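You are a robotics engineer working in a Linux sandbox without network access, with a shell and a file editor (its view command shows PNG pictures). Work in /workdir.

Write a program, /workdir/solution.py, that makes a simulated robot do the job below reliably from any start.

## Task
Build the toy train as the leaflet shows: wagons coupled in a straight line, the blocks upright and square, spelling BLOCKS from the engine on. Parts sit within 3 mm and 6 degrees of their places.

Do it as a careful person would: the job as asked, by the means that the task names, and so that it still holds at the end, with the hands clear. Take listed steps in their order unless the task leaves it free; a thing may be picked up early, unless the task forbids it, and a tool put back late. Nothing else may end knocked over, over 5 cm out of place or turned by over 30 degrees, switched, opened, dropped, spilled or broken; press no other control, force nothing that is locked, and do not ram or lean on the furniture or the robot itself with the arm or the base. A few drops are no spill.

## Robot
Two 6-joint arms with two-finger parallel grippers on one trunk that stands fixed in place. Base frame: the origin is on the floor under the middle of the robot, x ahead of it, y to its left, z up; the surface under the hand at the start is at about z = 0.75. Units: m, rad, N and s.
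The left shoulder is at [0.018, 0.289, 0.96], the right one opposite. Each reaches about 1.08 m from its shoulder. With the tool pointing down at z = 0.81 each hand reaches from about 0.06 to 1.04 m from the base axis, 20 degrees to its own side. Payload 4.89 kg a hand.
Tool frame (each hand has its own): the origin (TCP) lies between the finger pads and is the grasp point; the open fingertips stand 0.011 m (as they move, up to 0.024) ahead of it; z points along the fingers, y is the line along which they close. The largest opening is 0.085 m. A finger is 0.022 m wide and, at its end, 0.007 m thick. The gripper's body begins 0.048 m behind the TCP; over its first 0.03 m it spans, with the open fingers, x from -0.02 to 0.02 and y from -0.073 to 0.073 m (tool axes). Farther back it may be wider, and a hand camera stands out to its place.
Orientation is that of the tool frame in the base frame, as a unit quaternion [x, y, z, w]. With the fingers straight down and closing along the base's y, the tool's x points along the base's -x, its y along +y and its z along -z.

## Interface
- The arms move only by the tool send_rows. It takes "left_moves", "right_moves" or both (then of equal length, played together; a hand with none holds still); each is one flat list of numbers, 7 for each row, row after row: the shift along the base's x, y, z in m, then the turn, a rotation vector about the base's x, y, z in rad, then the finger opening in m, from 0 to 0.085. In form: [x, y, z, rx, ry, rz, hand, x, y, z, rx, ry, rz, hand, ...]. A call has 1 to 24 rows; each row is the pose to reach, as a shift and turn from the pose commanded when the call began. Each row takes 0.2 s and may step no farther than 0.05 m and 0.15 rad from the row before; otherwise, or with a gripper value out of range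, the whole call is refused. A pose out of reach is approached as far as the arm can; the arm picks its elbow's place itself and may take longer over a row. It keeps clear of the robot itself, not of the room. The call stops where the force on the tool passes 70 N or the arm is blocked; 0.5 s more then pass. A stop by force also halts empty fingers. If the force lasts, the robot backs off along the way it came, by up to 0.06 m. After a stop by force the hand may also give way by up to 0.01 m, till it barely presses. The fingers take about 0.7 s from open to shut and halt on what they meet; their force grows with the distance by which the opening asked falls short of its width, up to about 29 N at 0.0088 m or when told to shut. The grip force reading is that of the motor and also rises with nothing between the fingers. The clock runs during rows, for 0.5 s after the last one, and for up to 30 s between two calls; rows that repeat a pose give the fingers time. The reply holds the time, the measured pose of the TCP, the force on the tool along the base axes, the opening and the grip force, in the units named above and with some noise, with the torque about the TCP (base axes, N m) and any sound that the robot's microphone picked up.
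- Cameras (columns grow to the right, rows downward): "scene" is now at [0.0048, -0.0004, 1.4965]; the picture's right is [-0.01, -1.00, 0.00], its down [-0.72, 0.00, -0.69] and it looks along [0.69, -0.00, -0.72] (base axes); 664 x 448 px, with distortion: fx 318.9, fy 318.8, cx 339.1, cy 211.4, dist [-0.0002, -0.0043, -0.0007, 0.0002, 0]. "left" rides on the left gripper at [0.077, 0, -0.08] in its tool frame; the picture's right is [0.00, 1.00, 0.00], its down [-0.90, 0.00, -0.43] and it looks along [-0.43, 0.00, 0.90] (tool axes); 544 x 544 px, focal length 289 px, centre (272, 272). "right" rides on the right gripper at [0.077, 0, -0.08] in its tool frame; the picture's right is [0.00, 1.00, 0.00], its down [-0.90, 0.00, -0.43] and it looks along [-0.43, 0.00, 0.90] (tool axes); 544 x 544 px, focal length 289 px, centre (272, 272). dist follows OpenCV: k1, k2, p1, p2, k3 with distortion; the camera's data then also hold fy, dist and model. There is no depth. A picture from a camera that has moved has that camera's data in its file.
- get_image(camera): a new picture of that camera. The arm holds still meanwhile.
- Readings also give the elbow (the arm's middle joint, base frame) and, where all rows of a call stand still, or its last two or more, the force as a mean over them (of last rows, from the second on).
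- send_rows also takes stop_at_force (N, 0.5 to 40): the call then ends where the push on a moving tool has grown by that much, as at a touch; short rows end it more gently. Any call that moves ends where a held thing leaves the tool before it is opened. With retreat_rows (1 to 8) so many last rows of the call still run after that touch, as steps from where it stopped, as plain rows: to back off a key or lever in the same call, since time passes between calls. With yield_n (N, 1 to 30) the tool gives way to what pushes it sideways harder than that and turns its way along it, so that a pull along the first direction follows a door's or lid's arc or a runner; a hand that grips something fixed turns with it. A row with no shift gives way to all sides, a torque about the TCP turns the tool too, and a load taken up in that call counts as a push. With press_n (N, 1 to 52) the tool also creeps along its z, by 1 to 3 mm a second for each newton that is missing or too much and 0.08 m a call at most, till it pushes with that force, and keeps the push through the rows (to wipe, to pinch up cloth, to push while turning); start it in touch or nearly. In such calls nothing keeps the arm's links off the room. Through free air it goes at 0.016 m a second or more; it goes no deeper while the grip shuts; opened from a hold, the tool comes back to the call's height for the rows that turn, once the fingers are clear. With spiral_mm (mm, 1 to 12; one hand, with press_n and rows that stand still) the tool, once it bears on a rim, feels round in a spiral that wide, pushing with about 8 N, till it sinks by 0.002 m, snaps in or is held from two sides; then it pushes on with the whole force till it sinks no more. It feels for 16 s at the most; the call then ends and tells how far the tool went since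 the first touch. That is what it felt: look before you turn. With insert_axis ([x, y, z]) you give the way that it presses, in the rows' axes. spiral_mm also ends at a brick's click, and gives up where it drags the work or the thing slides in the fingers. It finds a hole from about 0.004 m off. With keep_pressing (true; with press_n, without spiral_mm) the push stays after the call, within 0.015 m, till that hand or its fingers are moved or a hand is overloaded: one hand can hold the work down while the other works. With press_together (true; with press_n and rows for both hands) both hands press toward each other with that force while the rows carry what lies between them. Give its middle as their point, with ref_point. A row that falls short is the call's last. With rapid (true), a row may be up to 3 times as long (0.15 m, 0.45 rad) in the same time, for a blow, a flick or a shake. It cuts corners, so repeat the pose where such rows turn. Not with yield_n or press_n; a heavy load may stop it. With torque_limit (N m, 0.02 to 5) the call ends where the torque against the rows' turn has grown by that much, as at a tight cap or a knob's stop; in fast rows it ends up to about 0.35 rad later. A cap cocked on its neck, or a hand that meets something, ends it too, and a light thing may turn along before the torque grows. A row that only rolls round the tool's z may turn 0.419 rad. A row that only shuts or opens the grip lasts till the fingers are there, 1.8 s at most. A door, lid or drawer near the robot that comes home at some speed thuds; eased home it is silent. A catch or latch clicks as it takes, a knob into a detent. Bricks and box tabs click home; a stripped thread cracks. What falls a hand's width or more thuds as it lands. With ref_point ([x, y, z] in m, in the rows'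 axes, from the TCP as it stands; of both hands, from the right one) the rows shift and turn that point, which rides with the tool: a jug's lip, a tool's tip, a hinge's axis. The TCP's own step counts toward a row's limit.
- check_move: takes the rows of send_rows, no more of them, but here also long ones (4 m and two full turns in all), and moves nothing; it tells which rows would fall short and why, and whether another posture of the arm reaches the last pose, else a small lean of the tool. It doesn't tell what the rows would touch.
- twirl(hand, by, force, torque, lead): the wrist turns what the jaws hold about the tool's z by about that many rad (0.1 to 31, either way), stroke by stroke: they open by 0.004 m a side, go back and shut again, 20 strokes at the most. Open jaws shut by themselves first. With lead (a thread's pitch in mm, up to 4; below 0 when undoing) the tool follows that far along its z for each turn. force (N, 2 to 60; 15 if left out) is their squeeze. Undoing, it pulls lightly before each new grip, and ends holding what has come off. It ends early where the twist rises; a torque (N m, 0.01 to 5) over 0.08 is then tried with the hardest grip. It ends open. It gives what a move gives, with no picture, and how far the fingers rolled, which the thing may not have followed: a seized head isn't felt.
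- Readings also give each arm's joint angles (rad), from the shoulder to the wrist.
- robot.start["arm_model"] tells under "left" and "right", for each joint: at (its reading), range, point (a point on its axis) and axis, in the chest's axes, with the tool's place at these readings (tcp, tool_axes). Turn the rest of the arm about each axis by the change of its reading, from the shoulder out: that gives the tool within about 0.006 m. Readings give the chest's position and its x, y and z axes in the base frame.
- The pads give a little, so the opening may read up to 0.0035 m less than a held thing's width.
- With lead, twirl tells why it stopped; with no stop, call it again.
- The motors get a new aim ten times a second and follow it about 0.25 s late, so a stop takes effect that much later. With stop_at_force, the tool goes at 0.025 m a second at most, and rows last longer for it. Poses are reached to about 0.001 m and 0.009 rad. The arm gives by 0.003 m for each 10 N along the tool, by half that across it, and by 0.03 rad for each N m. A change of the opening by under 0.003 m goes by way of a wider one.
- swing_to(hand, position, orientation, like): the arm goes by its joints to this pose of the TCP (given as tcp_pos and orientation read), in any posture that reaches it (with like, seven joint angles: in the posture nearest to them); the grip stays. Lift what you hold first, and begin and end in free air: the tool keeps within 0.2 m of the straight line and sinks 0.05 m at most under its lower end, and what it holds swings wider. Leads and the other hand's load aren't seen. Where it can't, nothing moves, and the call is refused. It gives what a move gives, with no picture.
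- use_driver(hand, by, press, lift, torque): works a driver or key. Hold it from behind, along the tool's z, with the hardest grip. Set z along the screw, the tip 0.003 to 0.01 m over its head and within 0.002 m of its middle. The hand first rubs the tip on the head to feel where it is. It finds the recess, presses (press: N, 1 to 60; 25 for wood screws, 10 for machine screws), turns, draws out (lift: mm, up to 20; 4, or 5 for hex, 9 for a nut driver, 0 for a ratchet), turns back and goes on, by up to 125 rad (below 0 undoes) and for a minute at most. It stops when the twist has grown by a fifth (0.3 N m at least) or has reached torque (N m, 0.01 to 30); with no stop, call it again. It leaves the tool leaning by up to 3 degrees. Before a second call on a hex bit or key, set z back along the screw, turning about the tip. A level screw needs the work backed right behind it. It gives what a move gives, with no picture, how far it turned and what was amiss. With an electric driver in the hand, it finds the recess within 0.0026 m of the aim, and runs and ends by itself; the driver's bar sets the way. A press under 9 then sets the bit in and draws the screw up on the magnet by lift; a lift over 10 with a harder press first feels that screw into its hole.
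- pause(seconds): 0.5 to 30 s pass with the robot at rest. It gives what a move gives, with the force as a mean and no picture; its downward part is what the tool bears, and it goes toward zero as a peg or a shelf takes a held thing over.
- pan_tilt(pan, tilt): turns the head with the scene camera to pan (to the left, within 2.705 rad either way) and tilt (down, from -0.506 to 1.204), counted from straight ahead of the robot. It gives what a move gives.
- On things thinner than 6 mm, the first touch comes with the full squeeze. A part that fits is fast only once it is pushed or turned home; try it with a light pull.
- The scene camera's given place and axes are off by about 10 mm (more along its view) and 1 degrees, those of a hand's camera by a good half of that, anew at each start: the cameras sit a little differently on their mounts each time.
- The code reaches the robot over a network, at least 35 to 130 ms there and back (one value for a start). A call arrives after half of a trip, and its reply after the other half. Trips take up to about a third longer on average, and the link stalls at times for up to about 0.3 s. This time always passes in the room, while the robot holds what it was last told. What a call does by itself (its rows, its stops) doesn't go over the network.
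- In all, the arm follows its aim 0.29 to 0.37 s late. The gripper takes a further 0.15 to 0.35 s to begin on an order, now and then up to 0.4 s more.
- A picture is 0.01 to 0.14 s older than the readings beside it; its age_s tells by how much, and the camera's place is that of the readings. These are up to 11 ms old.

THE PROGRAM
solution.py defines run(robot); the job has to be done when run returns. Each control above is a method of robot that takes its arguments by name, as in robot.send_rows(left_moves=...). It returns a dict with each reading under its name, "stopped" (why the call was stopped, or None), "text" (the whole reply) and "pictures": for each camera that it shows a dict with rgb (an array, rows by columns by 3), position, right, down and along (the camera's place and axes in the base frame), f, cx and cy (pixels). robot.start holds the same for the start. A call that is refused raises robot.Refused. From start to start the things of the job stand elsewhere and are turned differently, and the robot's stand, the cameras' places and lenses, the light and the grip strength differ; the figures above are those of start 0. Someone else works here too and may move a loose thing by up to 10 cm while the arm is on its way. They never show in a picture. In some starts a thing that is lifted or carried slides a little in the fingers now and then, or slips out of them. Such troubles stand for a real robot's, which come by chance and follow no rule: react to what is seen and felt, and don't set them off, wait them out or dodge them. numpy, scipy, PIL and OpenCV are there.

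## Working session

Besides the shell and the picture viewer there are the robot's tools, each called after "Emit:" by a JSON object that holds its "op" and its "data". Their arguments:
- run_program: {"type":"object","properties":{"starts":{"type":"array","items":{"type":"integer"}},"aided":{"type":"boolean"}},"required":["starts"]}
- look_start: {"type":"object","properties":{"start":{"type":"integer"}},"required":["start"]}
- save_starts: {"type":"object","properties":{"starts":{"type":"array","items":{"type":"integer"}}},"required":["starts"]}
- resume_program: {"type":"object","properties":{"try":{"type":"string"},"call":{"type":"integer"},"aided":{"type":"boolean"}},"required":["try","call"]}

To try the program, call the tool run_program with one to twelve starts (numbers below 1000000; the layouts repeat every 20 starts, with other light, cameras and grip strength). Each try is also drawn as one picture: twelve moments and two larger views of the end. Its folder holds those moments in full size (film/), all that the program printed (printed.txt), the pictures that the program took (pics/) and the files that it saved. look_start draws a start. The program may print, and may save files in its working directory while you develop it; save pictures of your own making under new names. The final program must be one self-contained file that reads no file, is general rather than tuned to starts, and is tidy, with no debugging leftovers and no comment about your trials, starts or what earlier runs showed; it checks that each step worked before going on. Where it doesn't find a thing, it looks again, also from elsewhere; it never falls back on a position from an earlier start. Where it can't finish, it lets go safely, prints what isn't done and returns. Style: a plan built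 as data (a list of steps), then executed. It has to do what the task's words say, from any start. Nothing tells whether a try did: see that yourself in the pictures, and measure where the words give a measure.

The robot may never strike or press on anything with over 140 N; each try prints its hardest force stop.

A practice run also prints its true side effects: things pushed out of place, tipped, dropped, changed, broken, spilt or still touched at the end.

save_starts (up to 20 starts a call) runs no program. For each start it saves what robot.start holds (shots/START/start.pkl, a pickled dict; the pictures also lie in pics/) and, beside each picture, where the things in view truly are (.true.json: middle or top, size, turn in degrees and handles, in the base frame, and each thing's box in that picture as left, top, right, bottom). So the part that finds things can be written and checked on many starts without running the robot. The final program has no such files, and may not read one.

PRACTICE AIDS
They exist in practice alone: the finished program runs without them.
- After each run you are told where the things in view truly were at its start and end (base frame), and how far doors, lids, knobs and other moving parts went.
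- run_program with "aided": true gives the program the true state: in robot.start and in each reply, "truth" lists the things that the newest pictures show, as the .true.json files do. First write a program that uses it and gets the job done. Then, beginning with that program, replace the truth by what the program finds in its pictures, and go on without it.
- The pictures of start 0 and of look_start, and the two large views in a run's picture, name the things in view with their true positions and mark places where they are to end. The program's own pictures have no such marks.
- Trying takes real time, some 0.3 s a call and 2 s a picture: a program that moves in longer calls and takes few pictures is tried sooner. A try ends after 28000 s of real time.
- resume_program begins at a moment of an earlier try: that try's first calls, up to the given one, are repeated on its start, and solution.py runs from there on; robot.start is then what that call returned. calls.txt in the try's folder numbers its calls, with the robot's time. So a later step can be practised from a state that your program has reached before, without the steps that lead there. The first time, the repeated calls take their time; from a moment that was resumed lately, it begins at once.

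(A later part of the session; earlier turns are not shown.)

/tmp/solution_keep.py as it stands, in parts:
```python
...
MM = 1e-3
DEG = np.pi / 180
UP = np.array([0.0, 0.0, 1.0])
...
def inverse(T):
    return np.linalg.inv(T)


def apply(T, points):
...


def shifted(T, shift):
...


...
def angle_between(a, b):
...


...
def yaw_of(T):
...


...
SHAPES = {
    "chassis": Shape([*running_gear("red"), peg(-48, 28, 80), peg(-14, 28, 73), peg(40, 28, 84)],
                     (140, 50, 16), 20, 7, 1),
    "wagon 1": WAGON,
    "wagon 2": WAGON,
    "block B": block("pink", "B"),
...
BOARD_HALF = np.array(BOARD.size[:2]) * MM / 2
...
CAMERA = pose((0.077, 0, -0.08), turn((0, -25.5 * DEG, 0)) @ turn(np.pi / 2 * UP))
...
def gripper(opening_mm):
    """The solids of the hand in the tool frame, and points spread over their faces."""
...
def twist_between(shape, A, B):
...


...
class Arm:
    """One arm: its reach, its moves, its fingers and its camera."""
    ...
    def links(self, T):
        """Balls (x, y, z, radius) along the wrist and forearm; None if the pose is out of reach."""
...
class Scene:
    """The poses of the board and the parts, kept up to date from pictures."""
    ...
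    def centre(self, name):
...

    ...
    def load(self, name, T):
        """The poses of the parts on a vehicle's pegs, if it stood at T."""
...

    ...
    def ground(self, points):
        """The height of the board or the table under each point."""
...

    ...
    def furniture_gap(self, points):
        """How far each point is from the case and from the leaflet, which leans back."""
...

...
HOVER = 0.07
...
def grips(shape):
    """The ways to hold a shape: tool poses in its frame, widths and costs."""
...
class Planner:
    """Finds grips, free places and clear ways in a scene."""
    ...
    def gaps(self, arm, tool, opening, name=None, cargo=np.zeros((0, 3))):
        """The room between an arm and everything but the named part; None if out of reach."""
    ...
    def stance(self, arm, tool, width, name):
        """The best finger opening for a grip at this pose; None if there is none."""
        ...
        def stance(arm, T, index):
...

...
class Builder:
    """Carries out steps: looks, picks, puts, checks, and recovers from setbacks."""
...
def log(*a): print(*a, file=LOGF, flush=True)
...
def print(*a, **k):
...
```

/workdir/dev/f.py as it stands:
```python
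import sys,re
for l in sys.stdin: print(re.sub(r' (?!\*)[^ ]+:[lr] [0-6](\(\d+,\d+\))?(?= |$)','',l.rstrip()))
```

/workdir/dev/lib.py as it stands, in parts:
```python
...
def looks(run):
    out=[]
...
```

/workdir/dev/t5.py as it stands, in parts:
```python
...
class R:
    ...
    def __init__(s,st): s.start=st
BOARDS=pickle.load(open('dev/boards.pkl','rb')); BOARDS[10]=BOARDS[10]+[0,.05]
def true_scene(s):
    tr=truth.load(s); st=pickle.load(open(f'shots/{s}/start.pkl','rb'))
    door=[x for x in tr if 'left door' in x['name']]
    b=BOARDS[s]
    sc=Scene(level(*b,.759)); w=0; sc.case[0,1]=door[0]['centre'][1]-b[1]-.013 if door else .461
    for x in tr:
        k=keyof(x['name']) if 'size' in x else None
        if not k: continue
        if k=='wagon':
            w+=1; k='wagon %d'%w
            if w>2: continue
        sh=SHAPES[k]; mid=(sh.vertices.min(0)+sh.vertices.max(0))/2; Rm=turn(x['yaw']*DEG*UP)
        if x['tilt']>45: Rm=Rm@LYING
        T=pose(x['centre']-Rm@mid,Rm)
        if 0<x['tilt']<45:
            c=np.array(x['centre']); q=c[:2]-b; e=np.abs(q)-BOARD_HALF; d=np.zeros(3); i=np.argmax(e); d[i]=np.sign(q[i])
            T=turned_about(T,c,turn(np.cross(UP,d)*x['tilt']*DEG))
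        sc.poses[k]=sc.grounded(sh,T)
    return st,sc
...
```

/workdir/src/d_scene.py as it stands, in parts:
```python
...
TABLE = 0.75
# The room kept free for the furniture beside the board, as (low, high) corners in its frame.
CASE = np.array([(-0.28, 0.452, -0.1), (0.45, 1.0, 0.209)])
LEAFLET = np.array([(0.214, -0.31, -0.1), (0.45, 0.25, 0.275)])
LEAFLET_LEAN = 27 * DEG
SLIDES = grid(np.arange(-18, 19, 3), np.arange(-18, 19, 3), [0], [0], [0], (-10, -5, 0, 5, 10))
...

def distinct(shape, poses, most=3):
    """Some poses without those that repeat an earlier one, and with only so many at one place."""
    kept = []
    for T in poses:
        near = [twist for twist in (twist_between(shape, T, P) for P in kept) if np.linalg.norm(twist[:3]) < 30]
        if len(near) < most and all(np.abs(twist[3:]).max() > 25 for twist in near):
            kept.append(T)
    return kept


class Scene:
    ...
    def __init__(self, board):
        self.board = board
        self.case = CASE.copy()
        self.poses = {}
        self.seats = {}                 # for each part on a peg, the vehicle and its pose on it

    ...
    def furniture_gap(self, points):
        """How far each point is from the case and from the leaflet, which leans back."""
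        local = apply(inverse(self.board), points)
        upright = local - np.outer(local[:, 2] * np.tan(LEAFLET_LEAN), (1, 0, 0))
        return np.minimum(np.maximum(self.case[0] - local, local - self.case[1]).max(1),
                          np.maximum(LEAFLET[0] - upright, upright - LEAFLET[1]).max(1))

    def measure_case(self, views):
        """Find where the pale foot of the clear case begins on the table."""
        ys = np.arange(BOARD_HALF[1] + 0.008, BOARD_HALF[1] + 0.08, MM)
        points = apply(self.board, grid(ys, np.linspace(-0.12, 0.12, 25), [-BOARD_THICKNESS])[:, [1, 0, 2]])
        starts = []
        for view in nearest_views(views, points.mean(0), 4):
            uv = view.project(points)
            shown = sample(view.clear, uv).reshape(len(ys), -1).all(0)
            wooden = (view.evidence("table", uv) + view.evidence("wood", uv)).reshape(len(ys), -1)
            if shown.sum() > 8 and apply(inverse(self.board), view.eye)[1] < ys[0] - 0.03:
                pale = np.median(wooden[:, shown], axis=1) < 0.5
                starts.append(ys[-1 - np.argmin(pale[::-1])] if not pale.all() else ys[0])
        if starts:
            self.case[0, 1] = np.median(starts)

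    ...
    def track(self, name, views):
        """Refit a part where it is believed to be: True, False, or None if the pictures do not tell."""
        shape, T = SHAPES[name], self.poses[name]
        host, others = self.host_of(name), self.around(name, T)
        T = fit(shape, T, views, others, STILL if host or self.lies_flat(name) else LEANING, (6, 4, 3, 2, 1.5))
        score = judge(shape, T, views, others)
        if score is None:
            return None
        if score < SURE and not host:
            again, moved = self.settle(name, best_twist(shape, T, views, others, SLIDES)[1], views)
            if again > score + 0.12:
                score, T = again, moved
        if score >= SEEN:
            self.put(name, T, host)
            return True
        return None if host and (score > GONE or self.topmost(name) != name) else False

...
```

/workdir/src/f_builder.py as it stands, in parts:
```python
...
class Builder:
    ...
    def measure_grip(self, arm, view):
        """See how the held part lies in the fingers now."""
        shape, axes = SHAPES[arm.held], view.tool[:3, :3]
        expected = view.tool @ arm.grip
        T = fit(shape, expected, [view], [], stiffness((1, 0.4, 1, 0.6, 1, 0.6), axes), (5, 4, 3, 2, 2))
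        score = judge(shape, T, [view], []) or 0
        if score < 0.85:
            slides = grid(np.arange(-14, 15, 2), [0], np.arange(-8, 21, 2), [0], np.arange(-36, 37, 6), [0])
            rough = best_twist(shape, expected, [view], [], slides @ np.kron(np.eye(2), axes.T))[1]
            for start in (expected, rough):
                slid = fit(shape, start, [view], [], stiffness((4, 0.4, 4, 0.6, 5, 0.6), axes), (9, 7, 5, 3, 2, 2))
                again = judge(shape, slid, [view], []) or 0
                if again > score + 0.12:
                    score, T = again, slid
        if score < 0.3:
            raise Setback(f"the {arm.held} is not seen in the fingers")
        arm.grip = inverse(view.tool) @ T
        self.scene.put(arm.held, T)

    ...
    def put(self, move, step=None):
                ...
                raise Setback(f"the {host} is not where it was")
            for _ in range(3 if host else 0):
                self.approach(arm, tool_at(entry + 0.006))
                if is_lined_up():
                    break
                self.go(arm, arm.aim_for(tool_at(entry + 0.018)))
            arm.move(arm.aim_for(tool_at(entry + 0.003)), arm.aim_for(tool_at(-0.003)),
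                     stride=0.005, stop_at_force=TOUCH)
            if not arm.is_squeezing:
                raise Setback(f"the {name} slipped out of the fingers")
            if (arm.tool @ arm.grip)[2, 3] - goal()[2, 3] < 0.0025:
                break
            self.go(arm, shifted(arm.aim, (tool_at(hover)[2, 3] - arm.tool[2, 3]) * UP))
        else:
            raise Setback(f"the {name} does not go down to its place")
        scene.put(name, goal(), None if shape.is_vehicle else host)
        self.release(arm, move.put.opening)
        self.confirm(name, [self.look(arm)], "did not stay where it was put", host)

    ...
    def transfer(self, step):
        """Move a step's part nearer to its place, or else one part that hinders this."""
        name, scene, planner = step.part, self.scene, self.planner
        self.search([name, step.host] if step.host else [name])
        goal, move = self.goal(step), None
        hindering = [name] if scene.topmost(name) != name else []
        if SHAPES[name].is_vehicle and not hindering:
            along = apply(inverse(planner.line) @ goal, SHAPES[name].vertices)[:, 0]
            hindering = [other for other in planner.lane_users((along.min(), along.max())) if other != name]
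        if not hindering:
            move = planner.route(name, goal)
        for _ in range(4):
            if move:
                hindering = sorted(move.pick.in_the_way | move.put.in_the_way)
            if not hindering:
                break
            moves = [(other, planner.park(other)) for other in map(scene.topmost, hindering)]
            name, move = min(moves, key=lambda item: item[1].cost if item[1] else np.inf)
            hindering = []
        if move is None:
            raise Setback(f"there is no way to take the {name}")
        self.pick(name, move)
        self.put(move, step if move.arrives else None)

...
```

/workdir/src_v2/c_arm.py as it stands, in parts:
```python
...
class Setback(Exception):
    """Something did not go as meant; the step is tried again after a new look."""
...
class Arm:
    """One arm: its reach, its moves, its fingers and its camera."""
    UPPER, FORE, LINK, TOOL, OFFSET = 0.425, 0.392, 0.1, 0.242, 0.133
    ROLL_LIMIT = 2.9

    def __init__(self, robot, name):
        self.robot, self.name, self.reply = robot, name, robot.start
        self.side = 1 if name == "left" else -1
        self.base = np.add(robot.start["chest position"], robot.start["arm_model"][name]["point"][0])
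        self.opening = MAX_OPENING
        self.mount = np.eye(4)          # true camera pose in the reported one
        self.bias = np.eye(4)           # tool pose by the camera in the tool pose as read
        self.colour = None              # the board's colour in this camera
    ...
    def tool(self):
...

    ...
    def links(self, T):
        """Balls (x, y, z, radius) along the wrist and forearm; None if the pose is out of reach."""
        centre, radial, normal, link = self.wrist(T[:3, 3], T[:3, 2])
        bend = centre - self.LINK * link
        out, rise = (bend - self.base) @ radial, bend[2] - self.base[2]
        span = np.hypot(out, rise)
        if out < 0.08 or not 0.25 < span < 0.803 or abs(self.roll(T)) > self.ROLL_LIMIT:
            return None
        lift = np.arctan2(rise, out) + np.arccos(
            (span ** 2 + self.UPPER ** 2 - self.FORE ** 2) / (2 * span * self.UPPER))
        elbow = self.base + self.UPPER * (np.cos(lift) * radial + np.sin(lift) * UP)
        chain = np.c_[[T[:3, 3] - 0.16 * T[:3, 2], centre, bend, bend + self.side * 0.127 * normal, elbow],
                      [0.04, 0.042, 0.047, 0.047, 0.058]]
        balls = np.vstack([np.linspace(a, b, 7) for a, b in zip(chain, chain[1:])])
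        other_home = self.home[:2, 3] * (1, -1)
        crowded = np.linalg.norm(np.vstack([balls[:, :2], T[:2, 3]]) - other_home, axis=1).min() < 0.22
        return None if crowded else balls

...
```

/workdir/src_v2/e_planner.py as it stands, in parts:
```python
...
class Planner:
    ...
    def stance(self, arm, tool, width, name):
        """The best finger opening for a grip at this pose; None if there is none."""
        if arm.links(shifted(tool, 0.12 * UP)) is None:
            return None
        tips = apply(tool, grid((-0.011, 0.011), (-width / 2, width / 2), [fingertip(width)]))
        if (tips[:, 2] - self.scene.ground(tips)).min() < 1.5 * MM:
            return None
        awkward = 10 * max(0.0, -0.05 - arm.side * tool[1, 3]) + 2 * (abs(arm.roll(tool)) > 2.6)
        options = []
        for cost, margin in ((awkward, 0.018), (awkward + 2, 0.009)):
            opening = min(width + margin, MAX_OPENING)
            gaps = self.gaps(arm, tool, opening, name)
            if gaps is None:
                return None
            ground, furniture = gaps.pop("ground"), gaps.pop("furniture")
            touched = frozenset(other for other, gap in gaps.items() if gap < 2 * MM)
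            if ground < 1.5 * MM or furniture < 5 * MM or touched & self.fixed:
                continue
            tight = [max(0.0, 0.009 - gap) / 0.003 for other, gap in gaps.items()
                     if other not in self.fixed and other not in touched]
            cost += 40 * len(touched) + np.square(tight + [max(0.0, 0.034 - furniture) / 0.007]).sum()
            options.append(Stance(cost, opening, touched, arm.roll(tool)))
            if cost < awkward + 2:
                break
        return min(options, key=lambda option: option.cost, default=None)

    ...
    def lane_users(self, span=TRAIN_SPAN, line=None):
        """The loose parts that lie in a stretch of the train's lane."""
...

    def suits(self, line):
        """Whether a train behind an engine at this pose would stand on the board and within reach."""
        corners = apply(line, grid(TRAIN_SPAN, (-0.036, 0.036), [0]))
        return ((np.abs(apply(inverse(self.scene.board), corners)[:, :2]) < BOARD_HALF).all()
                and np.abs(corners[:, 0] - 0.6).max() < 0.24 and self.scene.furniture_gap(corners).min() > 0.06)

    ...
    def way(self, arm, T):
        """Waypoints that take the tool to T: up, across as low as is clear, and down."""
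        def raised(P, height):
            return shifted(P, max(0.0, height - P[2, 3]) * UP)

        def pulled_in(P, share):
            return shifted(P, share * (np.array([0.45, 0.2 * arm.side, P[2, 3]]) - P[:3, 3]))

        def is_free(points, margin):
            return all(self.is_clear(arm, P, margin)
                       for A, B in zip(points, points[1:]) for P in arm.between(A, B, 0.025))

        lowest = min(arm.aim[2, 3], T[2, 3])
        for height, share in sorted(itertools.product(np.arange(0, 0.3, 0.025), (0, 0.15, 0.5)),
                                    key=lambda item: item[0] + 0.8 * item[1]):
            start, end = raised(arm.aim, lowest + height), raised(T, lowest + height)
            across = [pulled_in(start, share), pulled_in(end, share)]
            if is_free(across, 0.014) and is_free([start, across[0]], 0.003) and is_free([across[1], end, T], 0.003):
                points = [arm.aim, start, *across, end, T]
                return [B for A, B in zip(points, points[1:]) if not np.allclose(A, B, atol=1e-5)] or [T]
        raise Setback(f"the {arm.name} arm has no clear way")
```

```bash
cd /workdir && python3 - <<'E'
def rep(a,b):
    global s
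    assert s.count(a)==1,(a,s.count(a)); s=s.replace(a,b)
p='src/c_arm.py'; s=open(p).read()
rep("[0.04, 0.042, 0.047, 0.047, 0.058]","[0.04, 0.046, 0.058, 0.06, 0.062]")
open(p,'w').write(s)
p='src/d_scene.py'; s=open(p).read()
rep("(0.45, 1.0, 0.209)","(0.45, 1.0, 0.211)")
rep('''            if again > score + 0.12:
                score, T = again, moved
''','''            if again > score + 0.12:
                if not shape.is_vehicle and np.abs(twist_between(shape, T, moved)).max() > 8:
                    return False            # it may have toppled too, so it has to be found anew
                score, T = again, moved
''')
open(p,'w').write(s)
p='src/f_builder.py'; s=open(p).read()
rep('''        shape, axes = SHAPES[arm.held], view.tool[:3, :3]
''','''        if not arm.is_squeezing:
            raise Setback(f"the {arm.held} slipped out of the fingers")
        shape, axes = SHAPES[arm.held], view.tool[:3, :3]
''')
open(p,'w').write(s)
E
export OMP_NUM_THREADS=1 OPENBLAS_NUM_THREADS=1; (python3 dev/t5.py 0 1 2 3 4 5 6 7 8 9 | python3 dev/f.py > /tmp/a.txt) & python3 dev/t5.py 10 11 12 13 14 15 16 17 18 19 | python3 dev/f.py > /tmp/b.txt; wait; cat /tmp/a.txt /tmp/b.txt
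```

```text
0 14 line [0.68 0.19] 10s *funnel:l 1 boiler:l 13(30,30) 1:l 8(30,30) C:l 7(15,15) K:r 20(45,45) slide 0.0 slide 0.0
1 14 line [0.59 0.22] 7s *roof:l 11(15,15) *K:r 1 *B:r 1 slide 0.0 slide 0.0
2 14 line [0.68 0.25] 6s *boiler:l 1 chassis:l 8(9,0) roof:l 23(15,15) *K:l 1 slide 0.6 slide 0.0
3 14 line [0.64 0.02] 7s *L:r 1 chassis:l 7(7,7) dome:l 8(15,15) roof:l 11(15,15) C:l 25(45,45) slide 0.1 slide 0.0
4 14 line [0.58 0.19] 7s *boiler:l 1 dome:l 19(8,8) *2:l 3 slide 0.1 slide 0.0
5 14 line [0.59 0.19] 8s boiler:l 11(30,30) funnel:l 14(15,15) dome:l 7(15,15) roof:l 7(15,15) *B:r 1 *O:r 1 slide 0.1 slide 0.0
6 14 line [0.55 0.18] 11s *roof:l 4(7,7) boiler:r 16(30,30) cab:l 25(45,45) *C:l 1 slide 0.1 slide 0.0
7 14 line [0.59 0.18] 4s roof:l 12(15,15) *L:l 1 slide 0.1 slide 0.0
8 14 line [0.68 0.2 ] 6s *funnel:l 1 *cab:l 1 boiler:l 19(8,8) dome:l 12(30,30) roof:l 17(30,30) slide 0.0 slide 0.0
9 14 line [0.59 0.18] 7s cab:l 10(15,15) funnel:l 18(45,45) *B:r 2 slide 0.0 slide 0.0
10 14 line [0.56 0.18] 17s funnel:l 23(15,15) *O:r 2 C:l 10 slide 0.1 slide 0.0
11 14 line [0.64 0.09] 4s *2:l 3 cab:l 20(45,45) roof:l 12(30,30) slide 0.1 slide 0.0
mount roof: there is no way to take the roof
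12 14 line [ 0.68 -0.01] 4s cab:l 15(8,8) FAIL
13 14 line [0.59 0.19] 7s boiler:l 26(45,45) funnel:l 11(30,30) *S:r 2 slide 0.1 slide 0.0
14 14 line [0.57 0.18] 7s *1:l 1 boiler:l 7(15,15) funnel:l 18(45,45) dome:l 20(15,15) *L:r 2 slide 0.1 slide 0.0
mount roof: there is no way to take the roof
15 14 line [0.6  0.17] 8s funnel:r 7(15,15) FAIL
16 14 line [0.56 0.19] 10s *dome:l 1 funnel:l 22(45,45) slide 0.1 slide 0.0
17 14 line [0.53 0.18] 8s *cab:r 5 funnel:r 7(15,15) *C:r 2 slide 0.1 slide 0.0
18 14 line [0.65 0.18] 5s boiler:l 8(30,30) cab:l 8(15,15) C:l 14(30,30) slide 0.0 slide 0.0
19 14 line [0.51 0.19] 5s *L:l 1 *cab:l 3 chassis:l 13(8,7) boiler:l 8(30,30) slide 0.1 slide 0.0
```

```bash
cd /workdir && cat > dev/t12.py <<'E'
exec(open('/workdir/dev/t5.py').read().split("if __name__")[0])
s=int(sys.argv[1]); name=sys.argv[2]
st,sc=true_scene(s); B=Builder(R(st)); P=Planner(sc,B.arms); T=sc.poses[name]; print(T[:3,3].round(3),yaw_of(T)/DEG,'wall',apply(sc.board,sc.case[0]).round(3))
out=[]
for hold,w,c in zip(*grips(SHAPES[name])):
    tool=T@hold; tilt=angle_between(tool[:3,2],-UP)/DEG
    if tilt>62 or abs(tool[2,1])>.6: continue
    for a in B.arms:
        b=a.links(tool)
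        if b is None: continue
        op=min(w+.009,.085); pts=apply(tool,gripper(round(op/MM))[1]); gh=sc.furniture_gap(pts).min(); gg=(pts[:,2]-sc.ground(pts)).min()
        gb=sc.furniture_gap(b[:,:3])-b[:,3]
        if gg>.0015: out.append((min(gh,gb.min()),a.name,round(tilt),tool[:3,2].round(2),'c',c,'hand %.3f'%gh,'ball %d %.3f'%(gb.argmin(),gb.min()),b[20,:3].round(3)))
for o in sorted(out,key=lambda o:-o[0])[:7]: print('%.3f'%o[0],*o[1:])
E
python3 dev/t12.py 12 roof; python3 dev/t12.py 15 roof; cat > dev/t13.py <<'E'
exec(open('/workdir/dev/t5.py').read().split("if __name__")[0])
import re
st=pickle.load(open('shots/16/start.pkl','rb'))
for d in sorted(glob.glob('runs/0*/looks.pkl')):
    run=d.split('/')[1]; lg=open(f'runs/{run}/log.txt').read().split('\n'); L=None
    for i,l in enumerate(lg):
        if l.startswith('PICK') and ' left ' in l and lg[i+1].startswith('  look'):
            L=L or looks(run); p=L[int(lg[i+1].split()[1])]
            if 'case' not in p: continue
            a=Arm(R(st),'left'); sc=Scene(p['board']); sc.case=p['case'].copy(); sc.case[1,2]=.211
            T=shifted(p['given']@inverse(CAMERA),-HOVER*UP); b=a.links(T)
            if b is None: continue
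            g=sc.furniture_gap(b[:,:3])-b[:,3]
            if g.min()<.008: print(run,l[5:20],'gap %.3f'%g.min(),'end z %.3f'%b[20,2],'beyond wall %.3f'%(b[20,1]-apply(sc.board,sc.case[0])[1]),'x %.3f'%(b[20,0]-sc.board[0,3]),'slope %.0f'%(np.arcsin((b[27,2]-b[20,2])/.392)/DEG),[x[16:34] for x in lg[i:i+6] if 'approach' in x][-1:])
E
python3 dev/t13.py
```

```text
[0.886 0.321 0.759] -127.00000000000001 wall [0.512 0.374 0.659]
0.005 left 15 [-0.21  0.16 -0.97] c 3.6 hand 0.005 ball 20 0.013 [0.844 0.408 1.043]
0.004 left 15 [-0.21  0.16 -0.97] c 0.9 hand 0.004 ball 20 0.010 [0.843 0.408 1.04 ]
0.004 left 15 [-0.21  0.16 -0.97] c 0.0 hand 0.004 ball 20 0.007 [0.842 0.408 1.037]
-0.003 left 0 [ 0.  0. -1.] c 0.9 hand -0.003 ball 20 -0.002 [0.781 0.444 1.028]
-0.003 left 0 [ 0.  0. -1.] c 3.6 hand -0.003 ball 20 0.001 [0.781 0.444 1.031]
-0.004 left 8 [-0.1   0.08 -0.99] c 3.6 hand -0.004 ball 20 0.009 [0.812 0.426 1.039]
-0.004 left 8 [-0.1   0.08 -0.99] c 0.9 hand -0.004 ball 20 0.006 [0.812 0.426 1.036]
[0.666 0.328 0.759] 155.0 wall [0.362 0.374 0.659]
0.025 right 45 [ 0.3   0.64 -0.71] c 3.6 hand 0.025 ball 0 0.123 [0.606 0.013 0.887]
0.025 right 45 [ 0.3   0.64 -0.71] c 3.6 hand 0.025 ball 0 0.123 [0.606 0.013 0.887]
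0.023 right 30 [ 0.21  0.45 -0.87] c 3.6 hand 0.023 ball 0 0.089 [0.623 0.054 0.949]
0.021 right 30 [ 0.21  0.45 -0.87] c 0.9 hand 0.021 ball 0 0.087 [0.624 0.055 0.947]
0.014 right 15 [ 0.11  0.23 -0.97] c 3.6 hand 0.014 ball 0 0.049 [0.648 0.107 0.998]
0.013 right 15 [ 0.11  0.23 -0.97] c 0.9 hand 0.013 ball 0 0.048 [0.649 0.107 0.995]
0.012 right 15 [ 0.11  0.23 -0.97] c 0.0 hand 0.012 ball 0 0.047 [0.649 0.108 0.992]
010_start23 block C left co gap -0.003 end z 1.027 beyond wall -0.007 x 0.037 slope 15 ['[-0.  -0.5 -0.3] [']
010_start25 boiler left cos gap 0.005 end z 1.034 beyond wall 0.025 x -0.303 slope 55 ['[-0.3  0.1 -0.8] [']
011_start106 boiler left cos gap 0.005 end z 1.035 beyond wall 0.020 x -0.092 slope 47 ['[-0.1  0.9  0.2] [']
011_start106 cab left cost 1 gap 0.001 end z 1.031 beyond wall 0.012 x 0.012 slope 38 ['[-0.3  0.2  0.3] [']
011_start108 boiler left cos gap 0.002 end z 1.033 beyond wall 0.013 x -0.112 slope 34 ['[ 0.1 -0.4 -0.3] [']
011_start108 roof left cost  gap -0.001 end z 1.029 beyond wall 0.022 x -0.285 slope 50 ['[ 0.8 -0.5  0.1] [']
011_start110 funnel left cos gap 0.002 end z 1.032 beyond wall 0.020 x -0.013 slope 36 ['[ 1.2 -1.2  1.2] [']
011_start111 cab left cost 1 gap -0.002 end z 1.029 beyond wall 0.004 x -0.203 slope 44 ['[ 1.1 -0.1  1.9] [']
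011_start113 boiler left cos gap 0.005 end z 0.984 beyond wall -0.065 x -0.118 slope 46 ['[-0.7 -0.2 -0.3] [']
011_start113 funnel left cos gap 0.007 end z 1.036 beyond wall -0.008 x -0.191 slope 45 ['[-0.8 -0.2  0.5] [']
011_start116 funnel left cos gap -0.006 end z 1.024 beyond wall 0.008 x -0.096 slope 44 ['[3.2 1.3 4.5] [ 0.']
```

```bash
cd /workdir && cat > dev/t14.py <<'E'
exec(open('/workdir/dev/t5.py').read().split("if __name__")[0])
s=int(sys.argv[1]); name=sys.argv[2]
st,sc=true_scene(s); B=Builder(R(st)); P=Planner(sc,B.arms); T=sc.poses[name]
for n in sc.poses: print(n,sc.centre(n).round(3),end='; ')
print()
for hold,w,c in zip(*grips(SHAPES[name])):
    tool=T@hold; tilt=angle_between(tool[:3,2],-UP)/DEG
    if tilt>62 or abs(tool[2,1])>.6: continue
    for a in B.arms:
        g=P.gaps(a,tool,min(w+.009,.085),name)
        if g and g['furniture']>0 and g['ground']>0: print(a.name,round(tilt),c,{k:round(float(v),3) for k,v in g.items()},a.links(shifted(tool,.12*UP)) is None,P.stance(a,tool,w,name))
E
python3 dev/t14.py 15 roof | cut -c1-700
```

```text
chassis [ 0.689 -0.177  0.779]; wagon 1 [ 0.44  -0.051  0.775]; wagon 2 [ 0.715 -0.36   0.779]; boiler [0.791 0.179 0.776]; cab [0.516 0.081 0.782]; roof [0.666 0.328 0.767]; funnel [0.524 0.312 0.775]; dome [0.677 0.145 0.77 ]; block B [ 0.447 -0.449  0.777]; block L [ 0.53  -0.402  0.777]; block O [ 0.654 -0.475  0.777]; block C [ 0.708 -0.036  0.777]; block K [ 0.465 -0.167  0.777]; block S [ 0.567 -0.175  0.777]; 
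right 45 0.9 {'ground': 0.0, 'furniture': 0.023, 'cab': 0.022} False None
left 45 3.6 {'ground': 0.002, 'furniture': 0.0} False None
right 45 3.6 {'ground': 0.002, 'furniture': 0.025, 'cab': 0.024} False None
right 30 0.9 {'ground': 0.003, 'furniture': 0.021} False None
right 30 3.6 {'ground': 0.005, 'furniture': 0.023} False Stance(cost=np.float64(5.642589514643039), opening=np.float64(0.07), in_the_way=frozenset(), roll=-0.3898205310402205)
right 15 0.0 {'ground': 0.002, 'furniture': 0.012} True None
right 15 0.9 {'ground': 0.005, 'furniture': 0.013} True None
right 15 3.6 {'ground': 0.008, 'furniture': 0.014} True None
right 30 3.6 {'ground': 0.005, 'furniture': 0.001} False None
right 45 0.9 {'ground': 0.0, 'furniture': 0.023, 'cab': 0.022} False None
left 45 3.6 {'ground': 0.002, 'furniture': 0.0} False None
right 45 3.6 {'ground': 0.002, 'furniture': 0.025, 'cab': 0.024} False None
left 60 3.6 {'ground': 0.0, 'furniture': 0.025} False None
```

```bash
cd /workdir && cat > dev/t13.py <<'E'
exec(open('/workdir/dev/t5.py').read().split("if __name__")[0])
import json
st=pickle.load(open('shots/16/start.pkl','rb')); a=Arm(R(st),'left')
for d in sorted(glob.glob('runs/00[4-9]*/looks.pkl')):
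    run=d.split('/')[1]; lg=open(f'runs/{run}/log.txt').read().split('\n'); L=None; s=int(run.split('start')[1])%20
    door=[x for x in truth.load(s) if 'left door' in x['name'] or 'frame' in x['name']]
    if not door: continue
    wy=door[0]['centre'][1]
    for i,l in enumerate(lg):
        if l.startswith('PICK') and ' left ' in l and lg[i+1].startswith('  look'):
            L=L or looks(run); p=L[int(lg[i+1].split()[1])]
            T=shifted(p['given']@inverse(CAMERA),-.07*UP); b=a.links(T)
            if b is None: continue
            if b[20,1]>wy-.06 and b[20,2]<1.04: print(run,l[5:14],'tcp z %.3f end z %.3f'%(T[2,3],b[20,2]),'beyond wall %.3f'%(b[20,1]-wy),'x %.3f'%(b[20,0]-p['board'][0,3]),'slope %.0f'%(np.arcsin((b[27,2]-b[20,2])/.392)/DEG),[x[3:60] for x in lg[i:i+8] if 'approach' in x or 'grasped' in x][-1:])
E
python3 dev/t13.py; ls -d runs/00[4-9]*/looks.pkl; cat > /tmp/c.py <<'E'
import cv2,numpy as np
a=cv2.imread('/workdir/shots/15/pics/000_scene.png'); b=cv2.imread('/workdir/shots/12/pics/000_scene.png')
cv2.imwrite('/workdir/pics/m.png',cv2.resize(np.hstack([a[60:300,20:300],b[60:300,20:300]]),None,fx=2.5,fy=2.5,interpolation=cv2.INTER_CUBIC))
E
ls shots/15/pics; python3 /tmp/c.py
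```

```text
008_start4 cab left  tcp z 0.796 end z 1.038 beyond wall -0.044 x -0.080 slope 46 []
008_start4 funnel le tcp z 0.791 end z 1.039 beyond wall -0.036 x 0.096 slope 28 []
008_start4 dome left tcp z 0.789 end z 1.032 beyond wall -0.012 x -0.068 slope 45 []
009_start12 cab left  tcp z 0.797 end z 1.039 beyond wall -0.002 x -0.061 slope 29 []
009_start12 roof left tcp z 0.788 end z 1.020 beyond wall 0.035 x -0.026 slope 26 []
009_start14 boiler le tcp z 0.792 end z 1.037 beyond wall -0.023 x 0.083 slope 24 []
009_start14 funnel le tcp z 0.790 end z 1.033 beyond wall -0.017 x -0.135 slope 47 []
009_start14 dome left tcp z 0.790 end z 1.024 beyond wall -0.021 x -0.099 slope 45 []
009_start14 block C l tcp z 0.797 end z 1.039 beyond wall -0.051 x -0.084 slope 42 []
009_start4 cab left  tcp z 0.796 end z 1.038 beyond wall -0.047 x -0.078 slope 45 []
009_start4 dome left tcp z 0.790 end z 1.031 beyond wall -0.014 x -0.073 slope 46 []
runs/007_start4/looks.pkl
runs/008_start4/looks.pkl
runs/009_start0/looks.pkl
runs/009_start12/looks.pkl
runs/009_start14/looks.pkl
runs/009_start4/looks.pkl
000_left.json
000_left.png
000_left.true.json
000_right.json
000_right.png
000_right.true.json
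000_scene.json
000_scene.png
000_scene.true.json
```

View /workdir/pics/m.png

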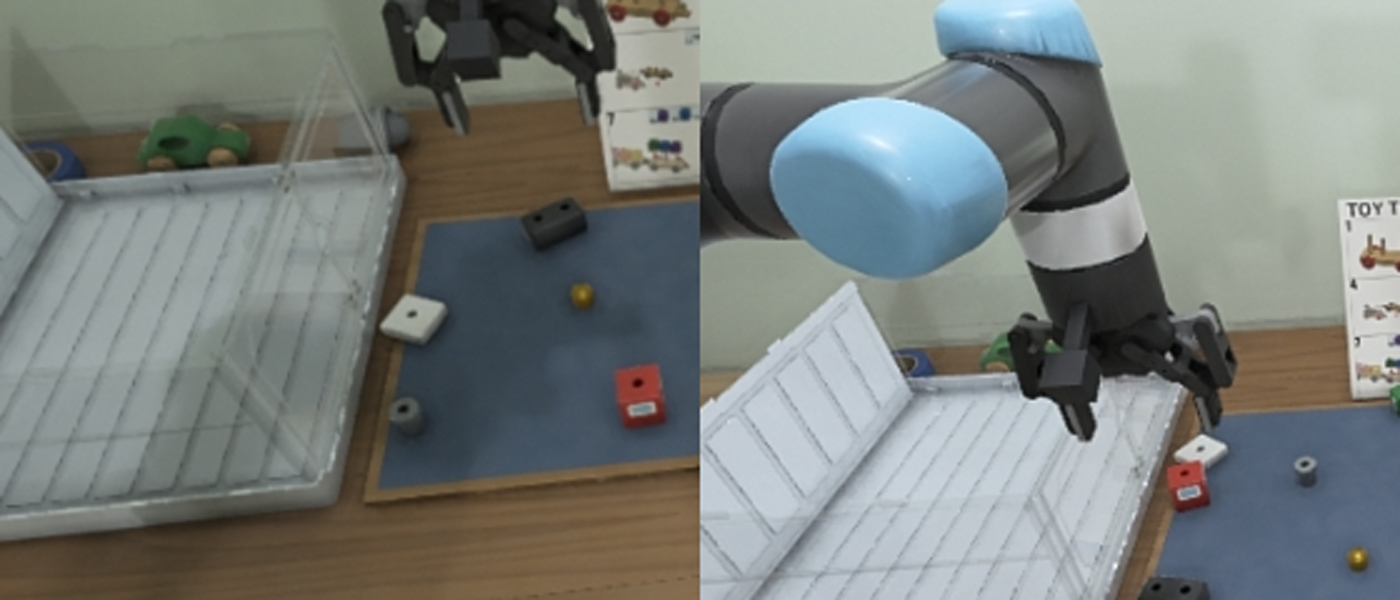

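```bash
cd /workdir && python3 - <<'E'
import pickle,numpy as np,truth
B=pickle.load(open('dev/boards.pkl','rb'))
for s in range(20):
    d=[x for x in truth.load(s) if 'left door' in x['name']]
    print(s,np.round(B[s],3),[(np.array(x['pivot'][:2])-B[s][:2]).round(3).tolist() for x in d])
E
```

```text
0 [0.792 0.01 ] []
1 [ 0.742 -0.04 ] [[-0.241, 0.474]]
2 [0.692 0.01 ] [[-0.165, 0.477]]
3 [ 0.792 -0.04 ] [[-0.165, 0.477]]
4 [0.642 0.01 ] [[-0.189, 0.472]]
5 [0.742 0.01 ] [[-0.228, 0.475]]
6 [ 0.642 -0.04 ] [[-0.165, 0.477]]
7 [ 0.692 -0.04 ] [[-0.165, 0.477]]
8 [0.792 0.06 ] [[-0.165, 0.477]]
9 [0.742 0.06 ] [[-0.165, 0.477]]
10 [ 0.692 -0.09 ] [[-0.165, 0.527]]
11 [0.792 0.01 ] [[-0.165, 0.477]]
12 [ 0.792 -0.09 ] [[-0.165, 0.477]]
13 [0.742 0.11 ] [[-0.207, 0.473]]
14 [0.692 0.06 ] [[-0.165, 0.477]]
15 [ 0.642 -0.09 ] [[-0.165, 0.477]]
16 [0.692 0.01 ] [[-0.165, 0.477]]
17 [ 0.642 -0.04 ] [[-0.165, 0.477]]
18 [0.642 0.06 ] [[-0.174, 0.467]]
19 [0.642 0.11 ] [[-0.165, 0.477]]
```

```bash
cd /workdir && python3 - <<'E'
def rep(a,b):
    global s
    assert s.count(a)==1,(a,s.count(a)); s=s.replace(a,b)
p='src/c_arm.py'; s=open(p).read()
rep('''        chain = np.c_[[T[:3, 3] - 0.16 * T[:3, 2], centre, bend, bend + self.side * 0.127 * normal, elbow],
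                      [0.04, 0.046, 0.058, 0.06, 0.062]]
        balls = np.vstack([np.linspace(a, b, 7) for a, b in zip(chain, chain[1:])])
''','''        chain = [T[:3, 3] - 0.16 * T[:3, 2], centre, bend, bend + self.side * 0.127 * normal, elbow]
        balls = np.vstack([np.linspace((*a, r), (*b, r), 8) for a, b, r in zip(chain, chain[1:], self.RADII)])
''')
rep('''    ROLL_LIMIT = 2.9
''','''    RADII = (0.045, 0.052, 0.049, 0.06)         # of the links, from the hand to the forearm
    ROLL_LIMIT = 2.9
''')
open(p,'w').write(s)
p='src/d_scene.py'; s=open(p).read()
rep('''# The room kept free for the furniture beside the board, as (low, high) corners in its frame.
CASE = np.array([(-0.28, 0.452, -0.1), (0.45, 1.0, 0.211)])
LEAFLET = np.array([(0.214, -0.31, -0.1), (0.45, 0.25, 0.275)])
''','''# The room kept free for the furniture, as boxes of (low, high) corners in the board's frame.
# The open case is its inside and three walls; their y counts from where the case begins.
CASE = np.array([[(-0.28, 0, -0.1), (0.45, 0.55, 0.19)], [(-0.28, 0, -0.1), (0.45, 0.02, 0.211)],
                 [(-0.28, 0, -0.1), (-0.17, 0.55, 0.211)], [(0.17, 0, -0.1), (0.45, 0.55, 0.211)]])
LEAFLET = np.array([[(0.214, -0.31, -0.1), (0.45, 0.25, 0.275)]])
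''')
rep('''def distinct(''','''def gap_to_boxes(points, boxes):
    """How far each point is from the nearest of some upright boxes; negative inside."""
    beyond = np.maximum(boxes[:, :1] - points, points - boxes[:, 1:])
    return (np.linalg.norm(np.maximum(beyond, 0), axis=2) + np.minimum(beyond.max(2), 0)).min(0)


def distinct(''')
rep("        self.case = CASE.copy()\n","        self.case = BOARD_HALF[1] + 0.012       # the y at which the case begins\n")
rep('''        return np.minimum(np.maximum(self.case[0] - local, local - self.case[1]).max(1),
                          np.maximum(LEAFLET[0] - upright, upright - LEAFLET[1]).max(1))
''','''        return np.minimum(gap_to_boxes(local - (0, self.case, 0), CASE), gap_to_boxes(upright, LEAFLET))
''')
rep("self.case[0, 1] = np.median(starts)","self.case = np.median(starts)")
open(p,'w').write(s)
p='src/e_planner.py'; s=open(p).read()
rep("furniture < 5 * MM","furniture < 3 * MM")
rep("[max(0.0, 0.034 - furniture) / 0.007]","[max(0.0, 0.024 - furniture) / 0.004]")
open(p,'w').write(s)
p='dev/t5.py'; s=open(p).read()
rep("sc.case[0,1]=door[0]['centre'][1]-b[1]-.013 if door else .461","sc.case=door[0]['centre'][1]-b[1]-.011 if door else .461")
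rep("; BOARDS[10]=BOARDS[10]+[0,.05]","; BOARDS[10]=BOARDS[10]+[0,.05]")
open(p,'w').write(s)
E
export OMP_NUM_THREADS=1 OPENBLAS_NUM_THREADS=1; (python3 dev/t5.py 0 1 2 3 4 5 6 7 8 9 | python3 dev/f.py > /tmp/a.txt) & python3 dev/t5.py 10 11 12 13 14 15 16 17 18 19 | python3 dev/f.py > /tmp/b.txt; wait; cat /tmp/a.txt /tmp/b.txt
```

```text
0 14 line [0.68 0.19] 12s *funnel:l 1 boiler:l 8(30,30) 1:l 8(30,30) K:r 20(45,45) slide 0.0 slide 0.0
1 14 line [0.59 0.22] 8s *roof:l 5(7,7) *K:r 1 *B:r 1 slide 0.0 slide 0.0
2 14 line [0.68 0.25] 8s *boiler:l 1 roof:l 22(30,30) *K:l 1 slide 0.6 slide 0.0
3 14 line [0.64 0.02] 7s *L:r 1 roof:l 9(15,15) C:l 16(30,30) slide 0.1 slide 0.0
4 14 line [0.58 0.19] 9s *boiler:l 1 dome:l 20(30,30) *2:l 3 slide 0.1 slide 0.0
5 14 line [0.59 0.19] 9s boiler:l 9(30,30) funnel:l 11(15,15) *B:r 1 *O:r 1 slide 0.1 slide 0.0
6 14 line [0.55 0.18] 9s *roof:l 2(7,7) boiler:r 14(30,30) cab:l 19(45,45) *C:l 1 slide 0.1 slide 0.0
7 14 line [0.59 0.18] 5s roof:l 8(15,15) *L:l 1 slide 0.1 slide 0.0
8 14 line [0.68 0.2 ] 6s *funnel:l 1 *cab:l 1 boiler:l 13(30,30) dome:l 12(30,30) roof:l 12(30,30) slide 0.0 slide 0.0
9 14 line [0.59 0.18] 8s funnel:l 18(30,30) *B:r 2 slide 0.0 slide 0.0
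10 14 line [0.56 0.18] 14s funnel:l 19(45,45) *O:r 2 C:l 8(8,8) slide 0.1 slide 0.0
11 14 line [0.64 0.09] 5s *2:l 3 cab:l 18(45,45) slide 0.1 slide 0.0
mount roof: there is no way to take the roof
12 14 line [ 0.68 -0.01] 5s cab:l 12(8,8) FAIL
13 14 line [0.59 0.19] 9s boiler:l 26(45,45) funnel:l 8(30,30) *S:r 2 slide 0.1 slide 0.0
14 14 line [0.57 0.18] 10s *1:l 1 funnel:l 14(30,30) dome:l 21(15,15) *L:r 2 slide 0.1 slide 0.0
mount roof: there is no way to take the roof
15 14 line [0.6  0.17] 9s funnel:r 7(8,8) FAIL
16 14 line [0.56 0.19] 7s *dome:l 1 funnel:l 19(45,45) slide 0.1 slide 0.0
17 14 line [0.53 0.18] 8s *cab:l 4(7,7) funnel:r 8(15,15) *C:r 2 slide 0.1 slide 0.0
18 14 line [0.65 0.18] 5s C:l 11(30,30) slide 0.0 slide 0.0
19 14 line [0.51 0.19] 6s *L:l 1 *cab:l 2 boiler:l 8(30,30) slide 0.1 slide 0.0
```

```bash
cd /workdir && sed -i "s/,'wall',apply(sc.board,sc.case\[0\]).round(3))/,'wall',sc.board[1,3]+sc.case)/; s/b\[20,:3\]/b[24,:3]/" dev/t12.py && sed -i "s/    for a in B.arms:/    for a in B.arms[:1]:/" dev/t12.py && python3 dev/t12.py 12 roof; python3 dev/t12.py 15 roof; python3 dev/t14.py 12 roof | cut -c1-600; grep -h "PICK roof" runs/00[569]_start1[25]/*.txt
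```

```text
[0.886 0.321 0.759] -127.00000000000001 wall 0.376
0.007 left 15 [-0.21  0.16 -0.97] c 3.6 hand 0.007 ball 24 0.014 [0.844 0.408 1.043]
0.006 left 15 [-0.21  0.16 -0.97] c 0.9 hand 0.006 ball 24 0.011 [0.843 0.408 1.04 ]
0.006 left 15 [-0.21  0.16 -0.97] c 0.0 hand 0.006 ball 24 0.009 [0.842 0.408 1.037]
-0.001 left 0 [ 0.  0. -1.] c 0.0 hand -0.001 ball 20 0.006 [0.781 0.444 1.025]
-0.001 left 0 [ 0.  0. -1.] c 0.9 hand -0.001 ball 20 0.009 [0.781 0.444 1.028]
-0.001 left 0 [ 0.  0. -1.] c 3.6 hand -0.001 ball 0 0.010 [0.781 0.444 1.031]
-0.001 left 8 [-0.02  0.13 -0.99] c 26.6 hand 0.010 ball 24 -0.001 [0.791 0.414 1.026]
[0.666 0.328 0.759] 155.0 wall 0.376
0.005 left 45 [ 0.3   0.64 -0.71] c 3.6 hand 0.027 ball 25 0.005 [0.521 0.305 0.934]
0.005 left 45 [ 0.3   0.64 -0.71] c 3.6 hand 0.027 ball 25 0.005 [0.521 0.305 0.934]
0.002 left 8 [-0.04  0.12 -0.99] c 26.6 hand 0.002 ball 24 0.004 [0.576 0.422 1.029]
0.001 left 8 [-0.04  0.12 -0.99] c 23.9 hand 0.002 ball 24 0.001 [0.576 0.422 1.026]
0.001 left 30 [-0.45  0.21 -0.87] c 3.6 hand 0.001 ball 24 0.013 [0.7   0.401 1.042]
0.001 left 30 [-0.45  0.21 -0.87] c 3.6 hand 0.001 ball 24 0.013 [0.7   0.401 1.042]
0.000 left 30 [-0.45  0.21 -0.87] c 0.9 hand 0.000 ball 24 0.010 [0.698 0.402 1.04 ]
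chassis [ 0.699 -0.053  0.779]; wagon 1 [ 0.92  -0.121  0.779]; wagon 2 [ 0.922 -0.349  0.779]; boiler [0.627 0.299 0.776]; cab [0.804 0.318 0.782]; roof [0.886 0.321 0.767]; funnel [0.822 0.17  0.775]; dome [0.671 0.097 0.77 ]; block B [ 0.847 -0.486  0.777]; block L [ 0.767 -0.212  0.777]; block O [ 0.702 -0.174  0.777]; block C [0.966 0.037 0.777]; block K [ 0.583 -0.335  0.775]; block S [ 0.609 -0.255  0.777]; 
left 15 0.0 {'ground': 0.002, 'furniture': 0.006} True None
left 15 0.9 {'ground': 0.005, 'furniture': 0.006} True None
left 15 3.6 {'ground': 0.008, 'furniture': 0.007} True None
left 60 3.6 {'ground': 0.0, 'furniture': 0.011, 'cab': -0.015, 'funnel': 0.009, 'boiler': 0.03} False None
PICK roof left cost 12.1 arrives tilts 7 7 at [0.8867 0.3217 0.7672]
```

```bash
cd /workdir && python3 - <<'E'
def rep(a,b):
    global s
    assert s.count(a)==1,(a,s.count(a)); s=s.replace(a,b)
p='src/e_planner.py'; s=open(p).read()
rep("arm.links(shifted(tool, 0.12 * UP))","arm.links(shifted(tool, (HOVER + 0.01) * UP))")
rep("furniture < 3 * MM or","furniture < 0 or")
rep('''            cost += 40 * len(touched) + np.square(tight + [max(0.0, 0.024 - furniture) / 0.004]).sum()
''','''            cost += (40 * len(touched) + 100 * (furniture < 4 * MM)
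                     + np.square(tight + [max(0.0, 0.024 - furniture) / 0.004]).sum())
''')
open(p,'w').write(s)
E
export OMP_NUM_THREADS=1 OPENBLAS_NUM_THREADS=1; (python3 dev/t5.py 12 0 4 13| python3 dev/f.py > /tmp/a.txt) & python3 dev/t5.py 15 2 8 14 | python3 dev/f.py > /tmp/b.txt; wait; cat /tmp/a.txt /tmp/b.txt
```

```text
12 14 line [ 0.68 -0.01] 16s cab:l 12(8,8) roof:l 25(15,15) *O:r 2 *S:r 2 C:r 9(30,30) slide 0.1 slide 0.0
0 14 line [0.68 0.19] 6s *funnel:l 1 boiler:l 8(30,30) K:r 20(45,45) slide 0.0 slide 0.0
4 14 line [0.58 0.19] 10s *boiler:l 1 dome:r 18(30,30) *2:l 3 slide 0.1 slide 0.0
13 14 line [0.59 0.19] 8s boiler:l 26(45,45) funnel:l 8(30,30) *S:r 2 slide 0.1 slide 0.0
mount roof: the left arm has no clear way
15 14 line [0.6  0.17] 15s funnel:r 7(8,8) roof:l 147(30,30) FAIL
2 14 line [0.68 0.25] 12s *boiler:l 1 roof:l 22(30,30) *K:l 1 slide 0.6 slide 0.0
8 14 line [0.68 0.2 ] 6s *funnel:l 1 *cab:l 1 boiler:l 13(30,30) dome:l 12(30,30) roof:l 12(30,30) slide 0.0 slide 0.0
14 14 line [0.57 0.18] 9s *1:l 1 funnel:l 14(30,30) dome:l 21(15,15) *L:r 2 slide 0.1 slide 0.0
```

```bash
cd /workdir && python3 - <<'E'
def rep(a,b):
    global s
    assert s.count(a)==1,(a,s.count(a)); s=s.replace(a,b)
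p='src/e_planner.py'; s=open(p).read()
rep('''    def suits(self, line):
''','''    def cornered(self):
        """The parts so close to the furniture that the train might bar the only way to them."""
        return [name for name, T in self.scene.poses.items()
                if self.scene.furniture_gap(apply(T, SHAPES[name].skin)).min() < 0.03]

    def suits(self, line):
''')
rep("is_free([start, across[0]], 0.003) and is_free([across[1], end, T], 0.003)","is_free([start, across[0]], 0) and is_free([across[1], end, T], 0)")
open(p,'w').write(s)
p='src/f_builder.py'; s=open(p).read()
rep('''            hindering = [other for other in planner.lane_users((along.min(), along.max())) if other != name]
''','''            hindering = planner.lane_users((along.min(), along.max())) + planner.cornered()
            hindering = [other for other in hindering if other != name]
''')
open(p,'w').write(s)
E
export OMP_NUM_THREADS=1 OPENBLAS_NUM_THREADS=1; (python3 dev/t5.py 0 1 2 3 4 5 6 7 8 9 | python3 dev/f.py > /tmp/a.txt) & python3 dev/t5.py 10 11 12 13 14 15 16 17 18 19 | python3 dev/f.py > /tmp/b.txt; wait; cat /tmp/a.txt /tmp/b.txt
```

```text
0 14 line [0.68 0.19] 12s *funnel:l 1 boiler:l 8(30,30) K:r 20(45,45) slide 0.0 slide 0.0
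1 14 line [0.59 0.22] 10s *funnel:r 3(8,8) *roof:l 6(7,7) *K:r 1 *B:r 1 slide 0.0 slide 0.0
2 14 line [0.68 0.25] 13s *boiler:l 1 *1:l 7 *roof:l 25(30,30) *K:l 1 slide 0.6 slide 0.0
3 14 line [0.64 0.02] 7s *L:r 1 roof:l 9(15,15) C:l 16(30,30) slide 0.1 slide 0.0
4 14 line [0.58 0.19] 11s *boiler:l 1 *roof:l 2 dome:r 18(30,30) *2:r 2 slide 0.1 slide 0.0
5 14 line [0.59 0.19] 11s boiler:l 9(30,30) funnel:l 11(15,15) *B:r 2 *O:r 1 slide 0.1 slide 0.0
6 14 line [0.55 0.18] 15s *roof:l 2(7,7) *B:r 3 *cab:l 21(45,45) boiler:r 14(30,30) *C:l 2 slide 0.1 slide 0.0
7 14 line [0.59 0.18] 5s roof:l 8(15,15) *L:l 1 slide 0.1 slide 0.0
8 14 line [0.68 0.2 ] 15s *funnel:l 1 *cab:l 1 *L:r 6(15,15) *boiler:l 26(8,8) dome:l 12(30,30) roof:l 12(30,30) slide 0.0 slide 0.0
9 14 line [0.59 0.18] 13s *2:r 2 *dome:l 6 funnel:l 18(30,30) *B:r 2 slide 0.0 slide 0.0
10 14 line [0.56 0.18] 30s *2:r 4 *C:l 8(8,8) *funnel:l 21(45,45) *O:r 3 slide 0.1 slide 0.0
11 14 line [0.64 0.09] 8s *2:l 3 *cab:l 20(45,45) slide 0.1 slide 0.0
12 14 line [ 0.68 -0.01] 12s *C:r 10(30,30) *roof:l 28(15,15) cab:l 12(8,8) *O:r 2 *S:r 2 slide 0.1 slide 0.0
13 14 line [0.59 0.19] 12s *cab:l 2 *boiler:l 26(45,45) funnel:l 8(30,30) *S:r 2 slide 0.1 slide 0.0
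14 14 line [0.57 0.18] 11s *1:l 1 funnel:l 14(30,30) dome:l 21(15,15) *L:r 2 slide 0.1 slide 0.0
15 14 line [0.6  0.17] 10s *roof:r 14(15,15) funnel:r 7(8,8) *S:r 2 slide 0.1 slide 0.0
16 14 line [0.56 0.19] 16s *dome:l 1 *2:r 3 *funnel:l 21(45,45) slide 0.1 slide 0.0
17 14 line [0.53 0.18] 9s *cab:l 4(7,7) funnel:r 7(8,8) *C:r 2 slide 0.1 slide 0.0
18 14 line [0.65 0.18] 6s C:l 11(30,30) slide 0.0 slide 0.0
19 14 line [0.51 0.19] 8s *L:l 1 *cab:l 2 *B:r 3 boiler:l 8(30,30) slide 0.1 slide 0.0
```

```bash
cd /workdir && python3 - <<'E'
def rep(a,b):
    global s
    assert s.count(a)==1,(a,s.count(a)); s=s.replace(a,b)
p='src/e_planner.py'; s=open(p).read()
rep('''        """The parts so close to the furniture that the train might bar the only way to them."""
        return [name for name, T in self.scene.poses.items()
                if self.scene.furniture_gap(apply(T, SHAPES[name].skin)).min() < 0.03]
''','''        """The parts so close to the case that the train might bar the only way to them."""
        scene = self.scene
        return [name for name, T in scene.poses.items()
                if apply(inverse(scene.board) @ T, SHAPES[name].skin)[:, 1].max() > scene.case - 0.03]
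''')
open(p,'w').write(s)
E
./build.sh dev/x_log.py; export OMP_NUM_THREADS=1 OPENBLAS_NUM_THREADS=1; python3 dev/t5.py 15 12 | python3 dev/f.py
```

```text
15 14 line [0.6  0.17] 14s *roof:r 14(15,15) funnel:r 7(8,8) *S:r 2 slide 0.1 slide 0.0
12 14 line [ 0.68 -0.01] 8s *roof:l 27(15,15) cab:l 12(8,8) *O:r 2 *S:r 2 C:r 9(30,30) slide 0.1 slide 0.0
```

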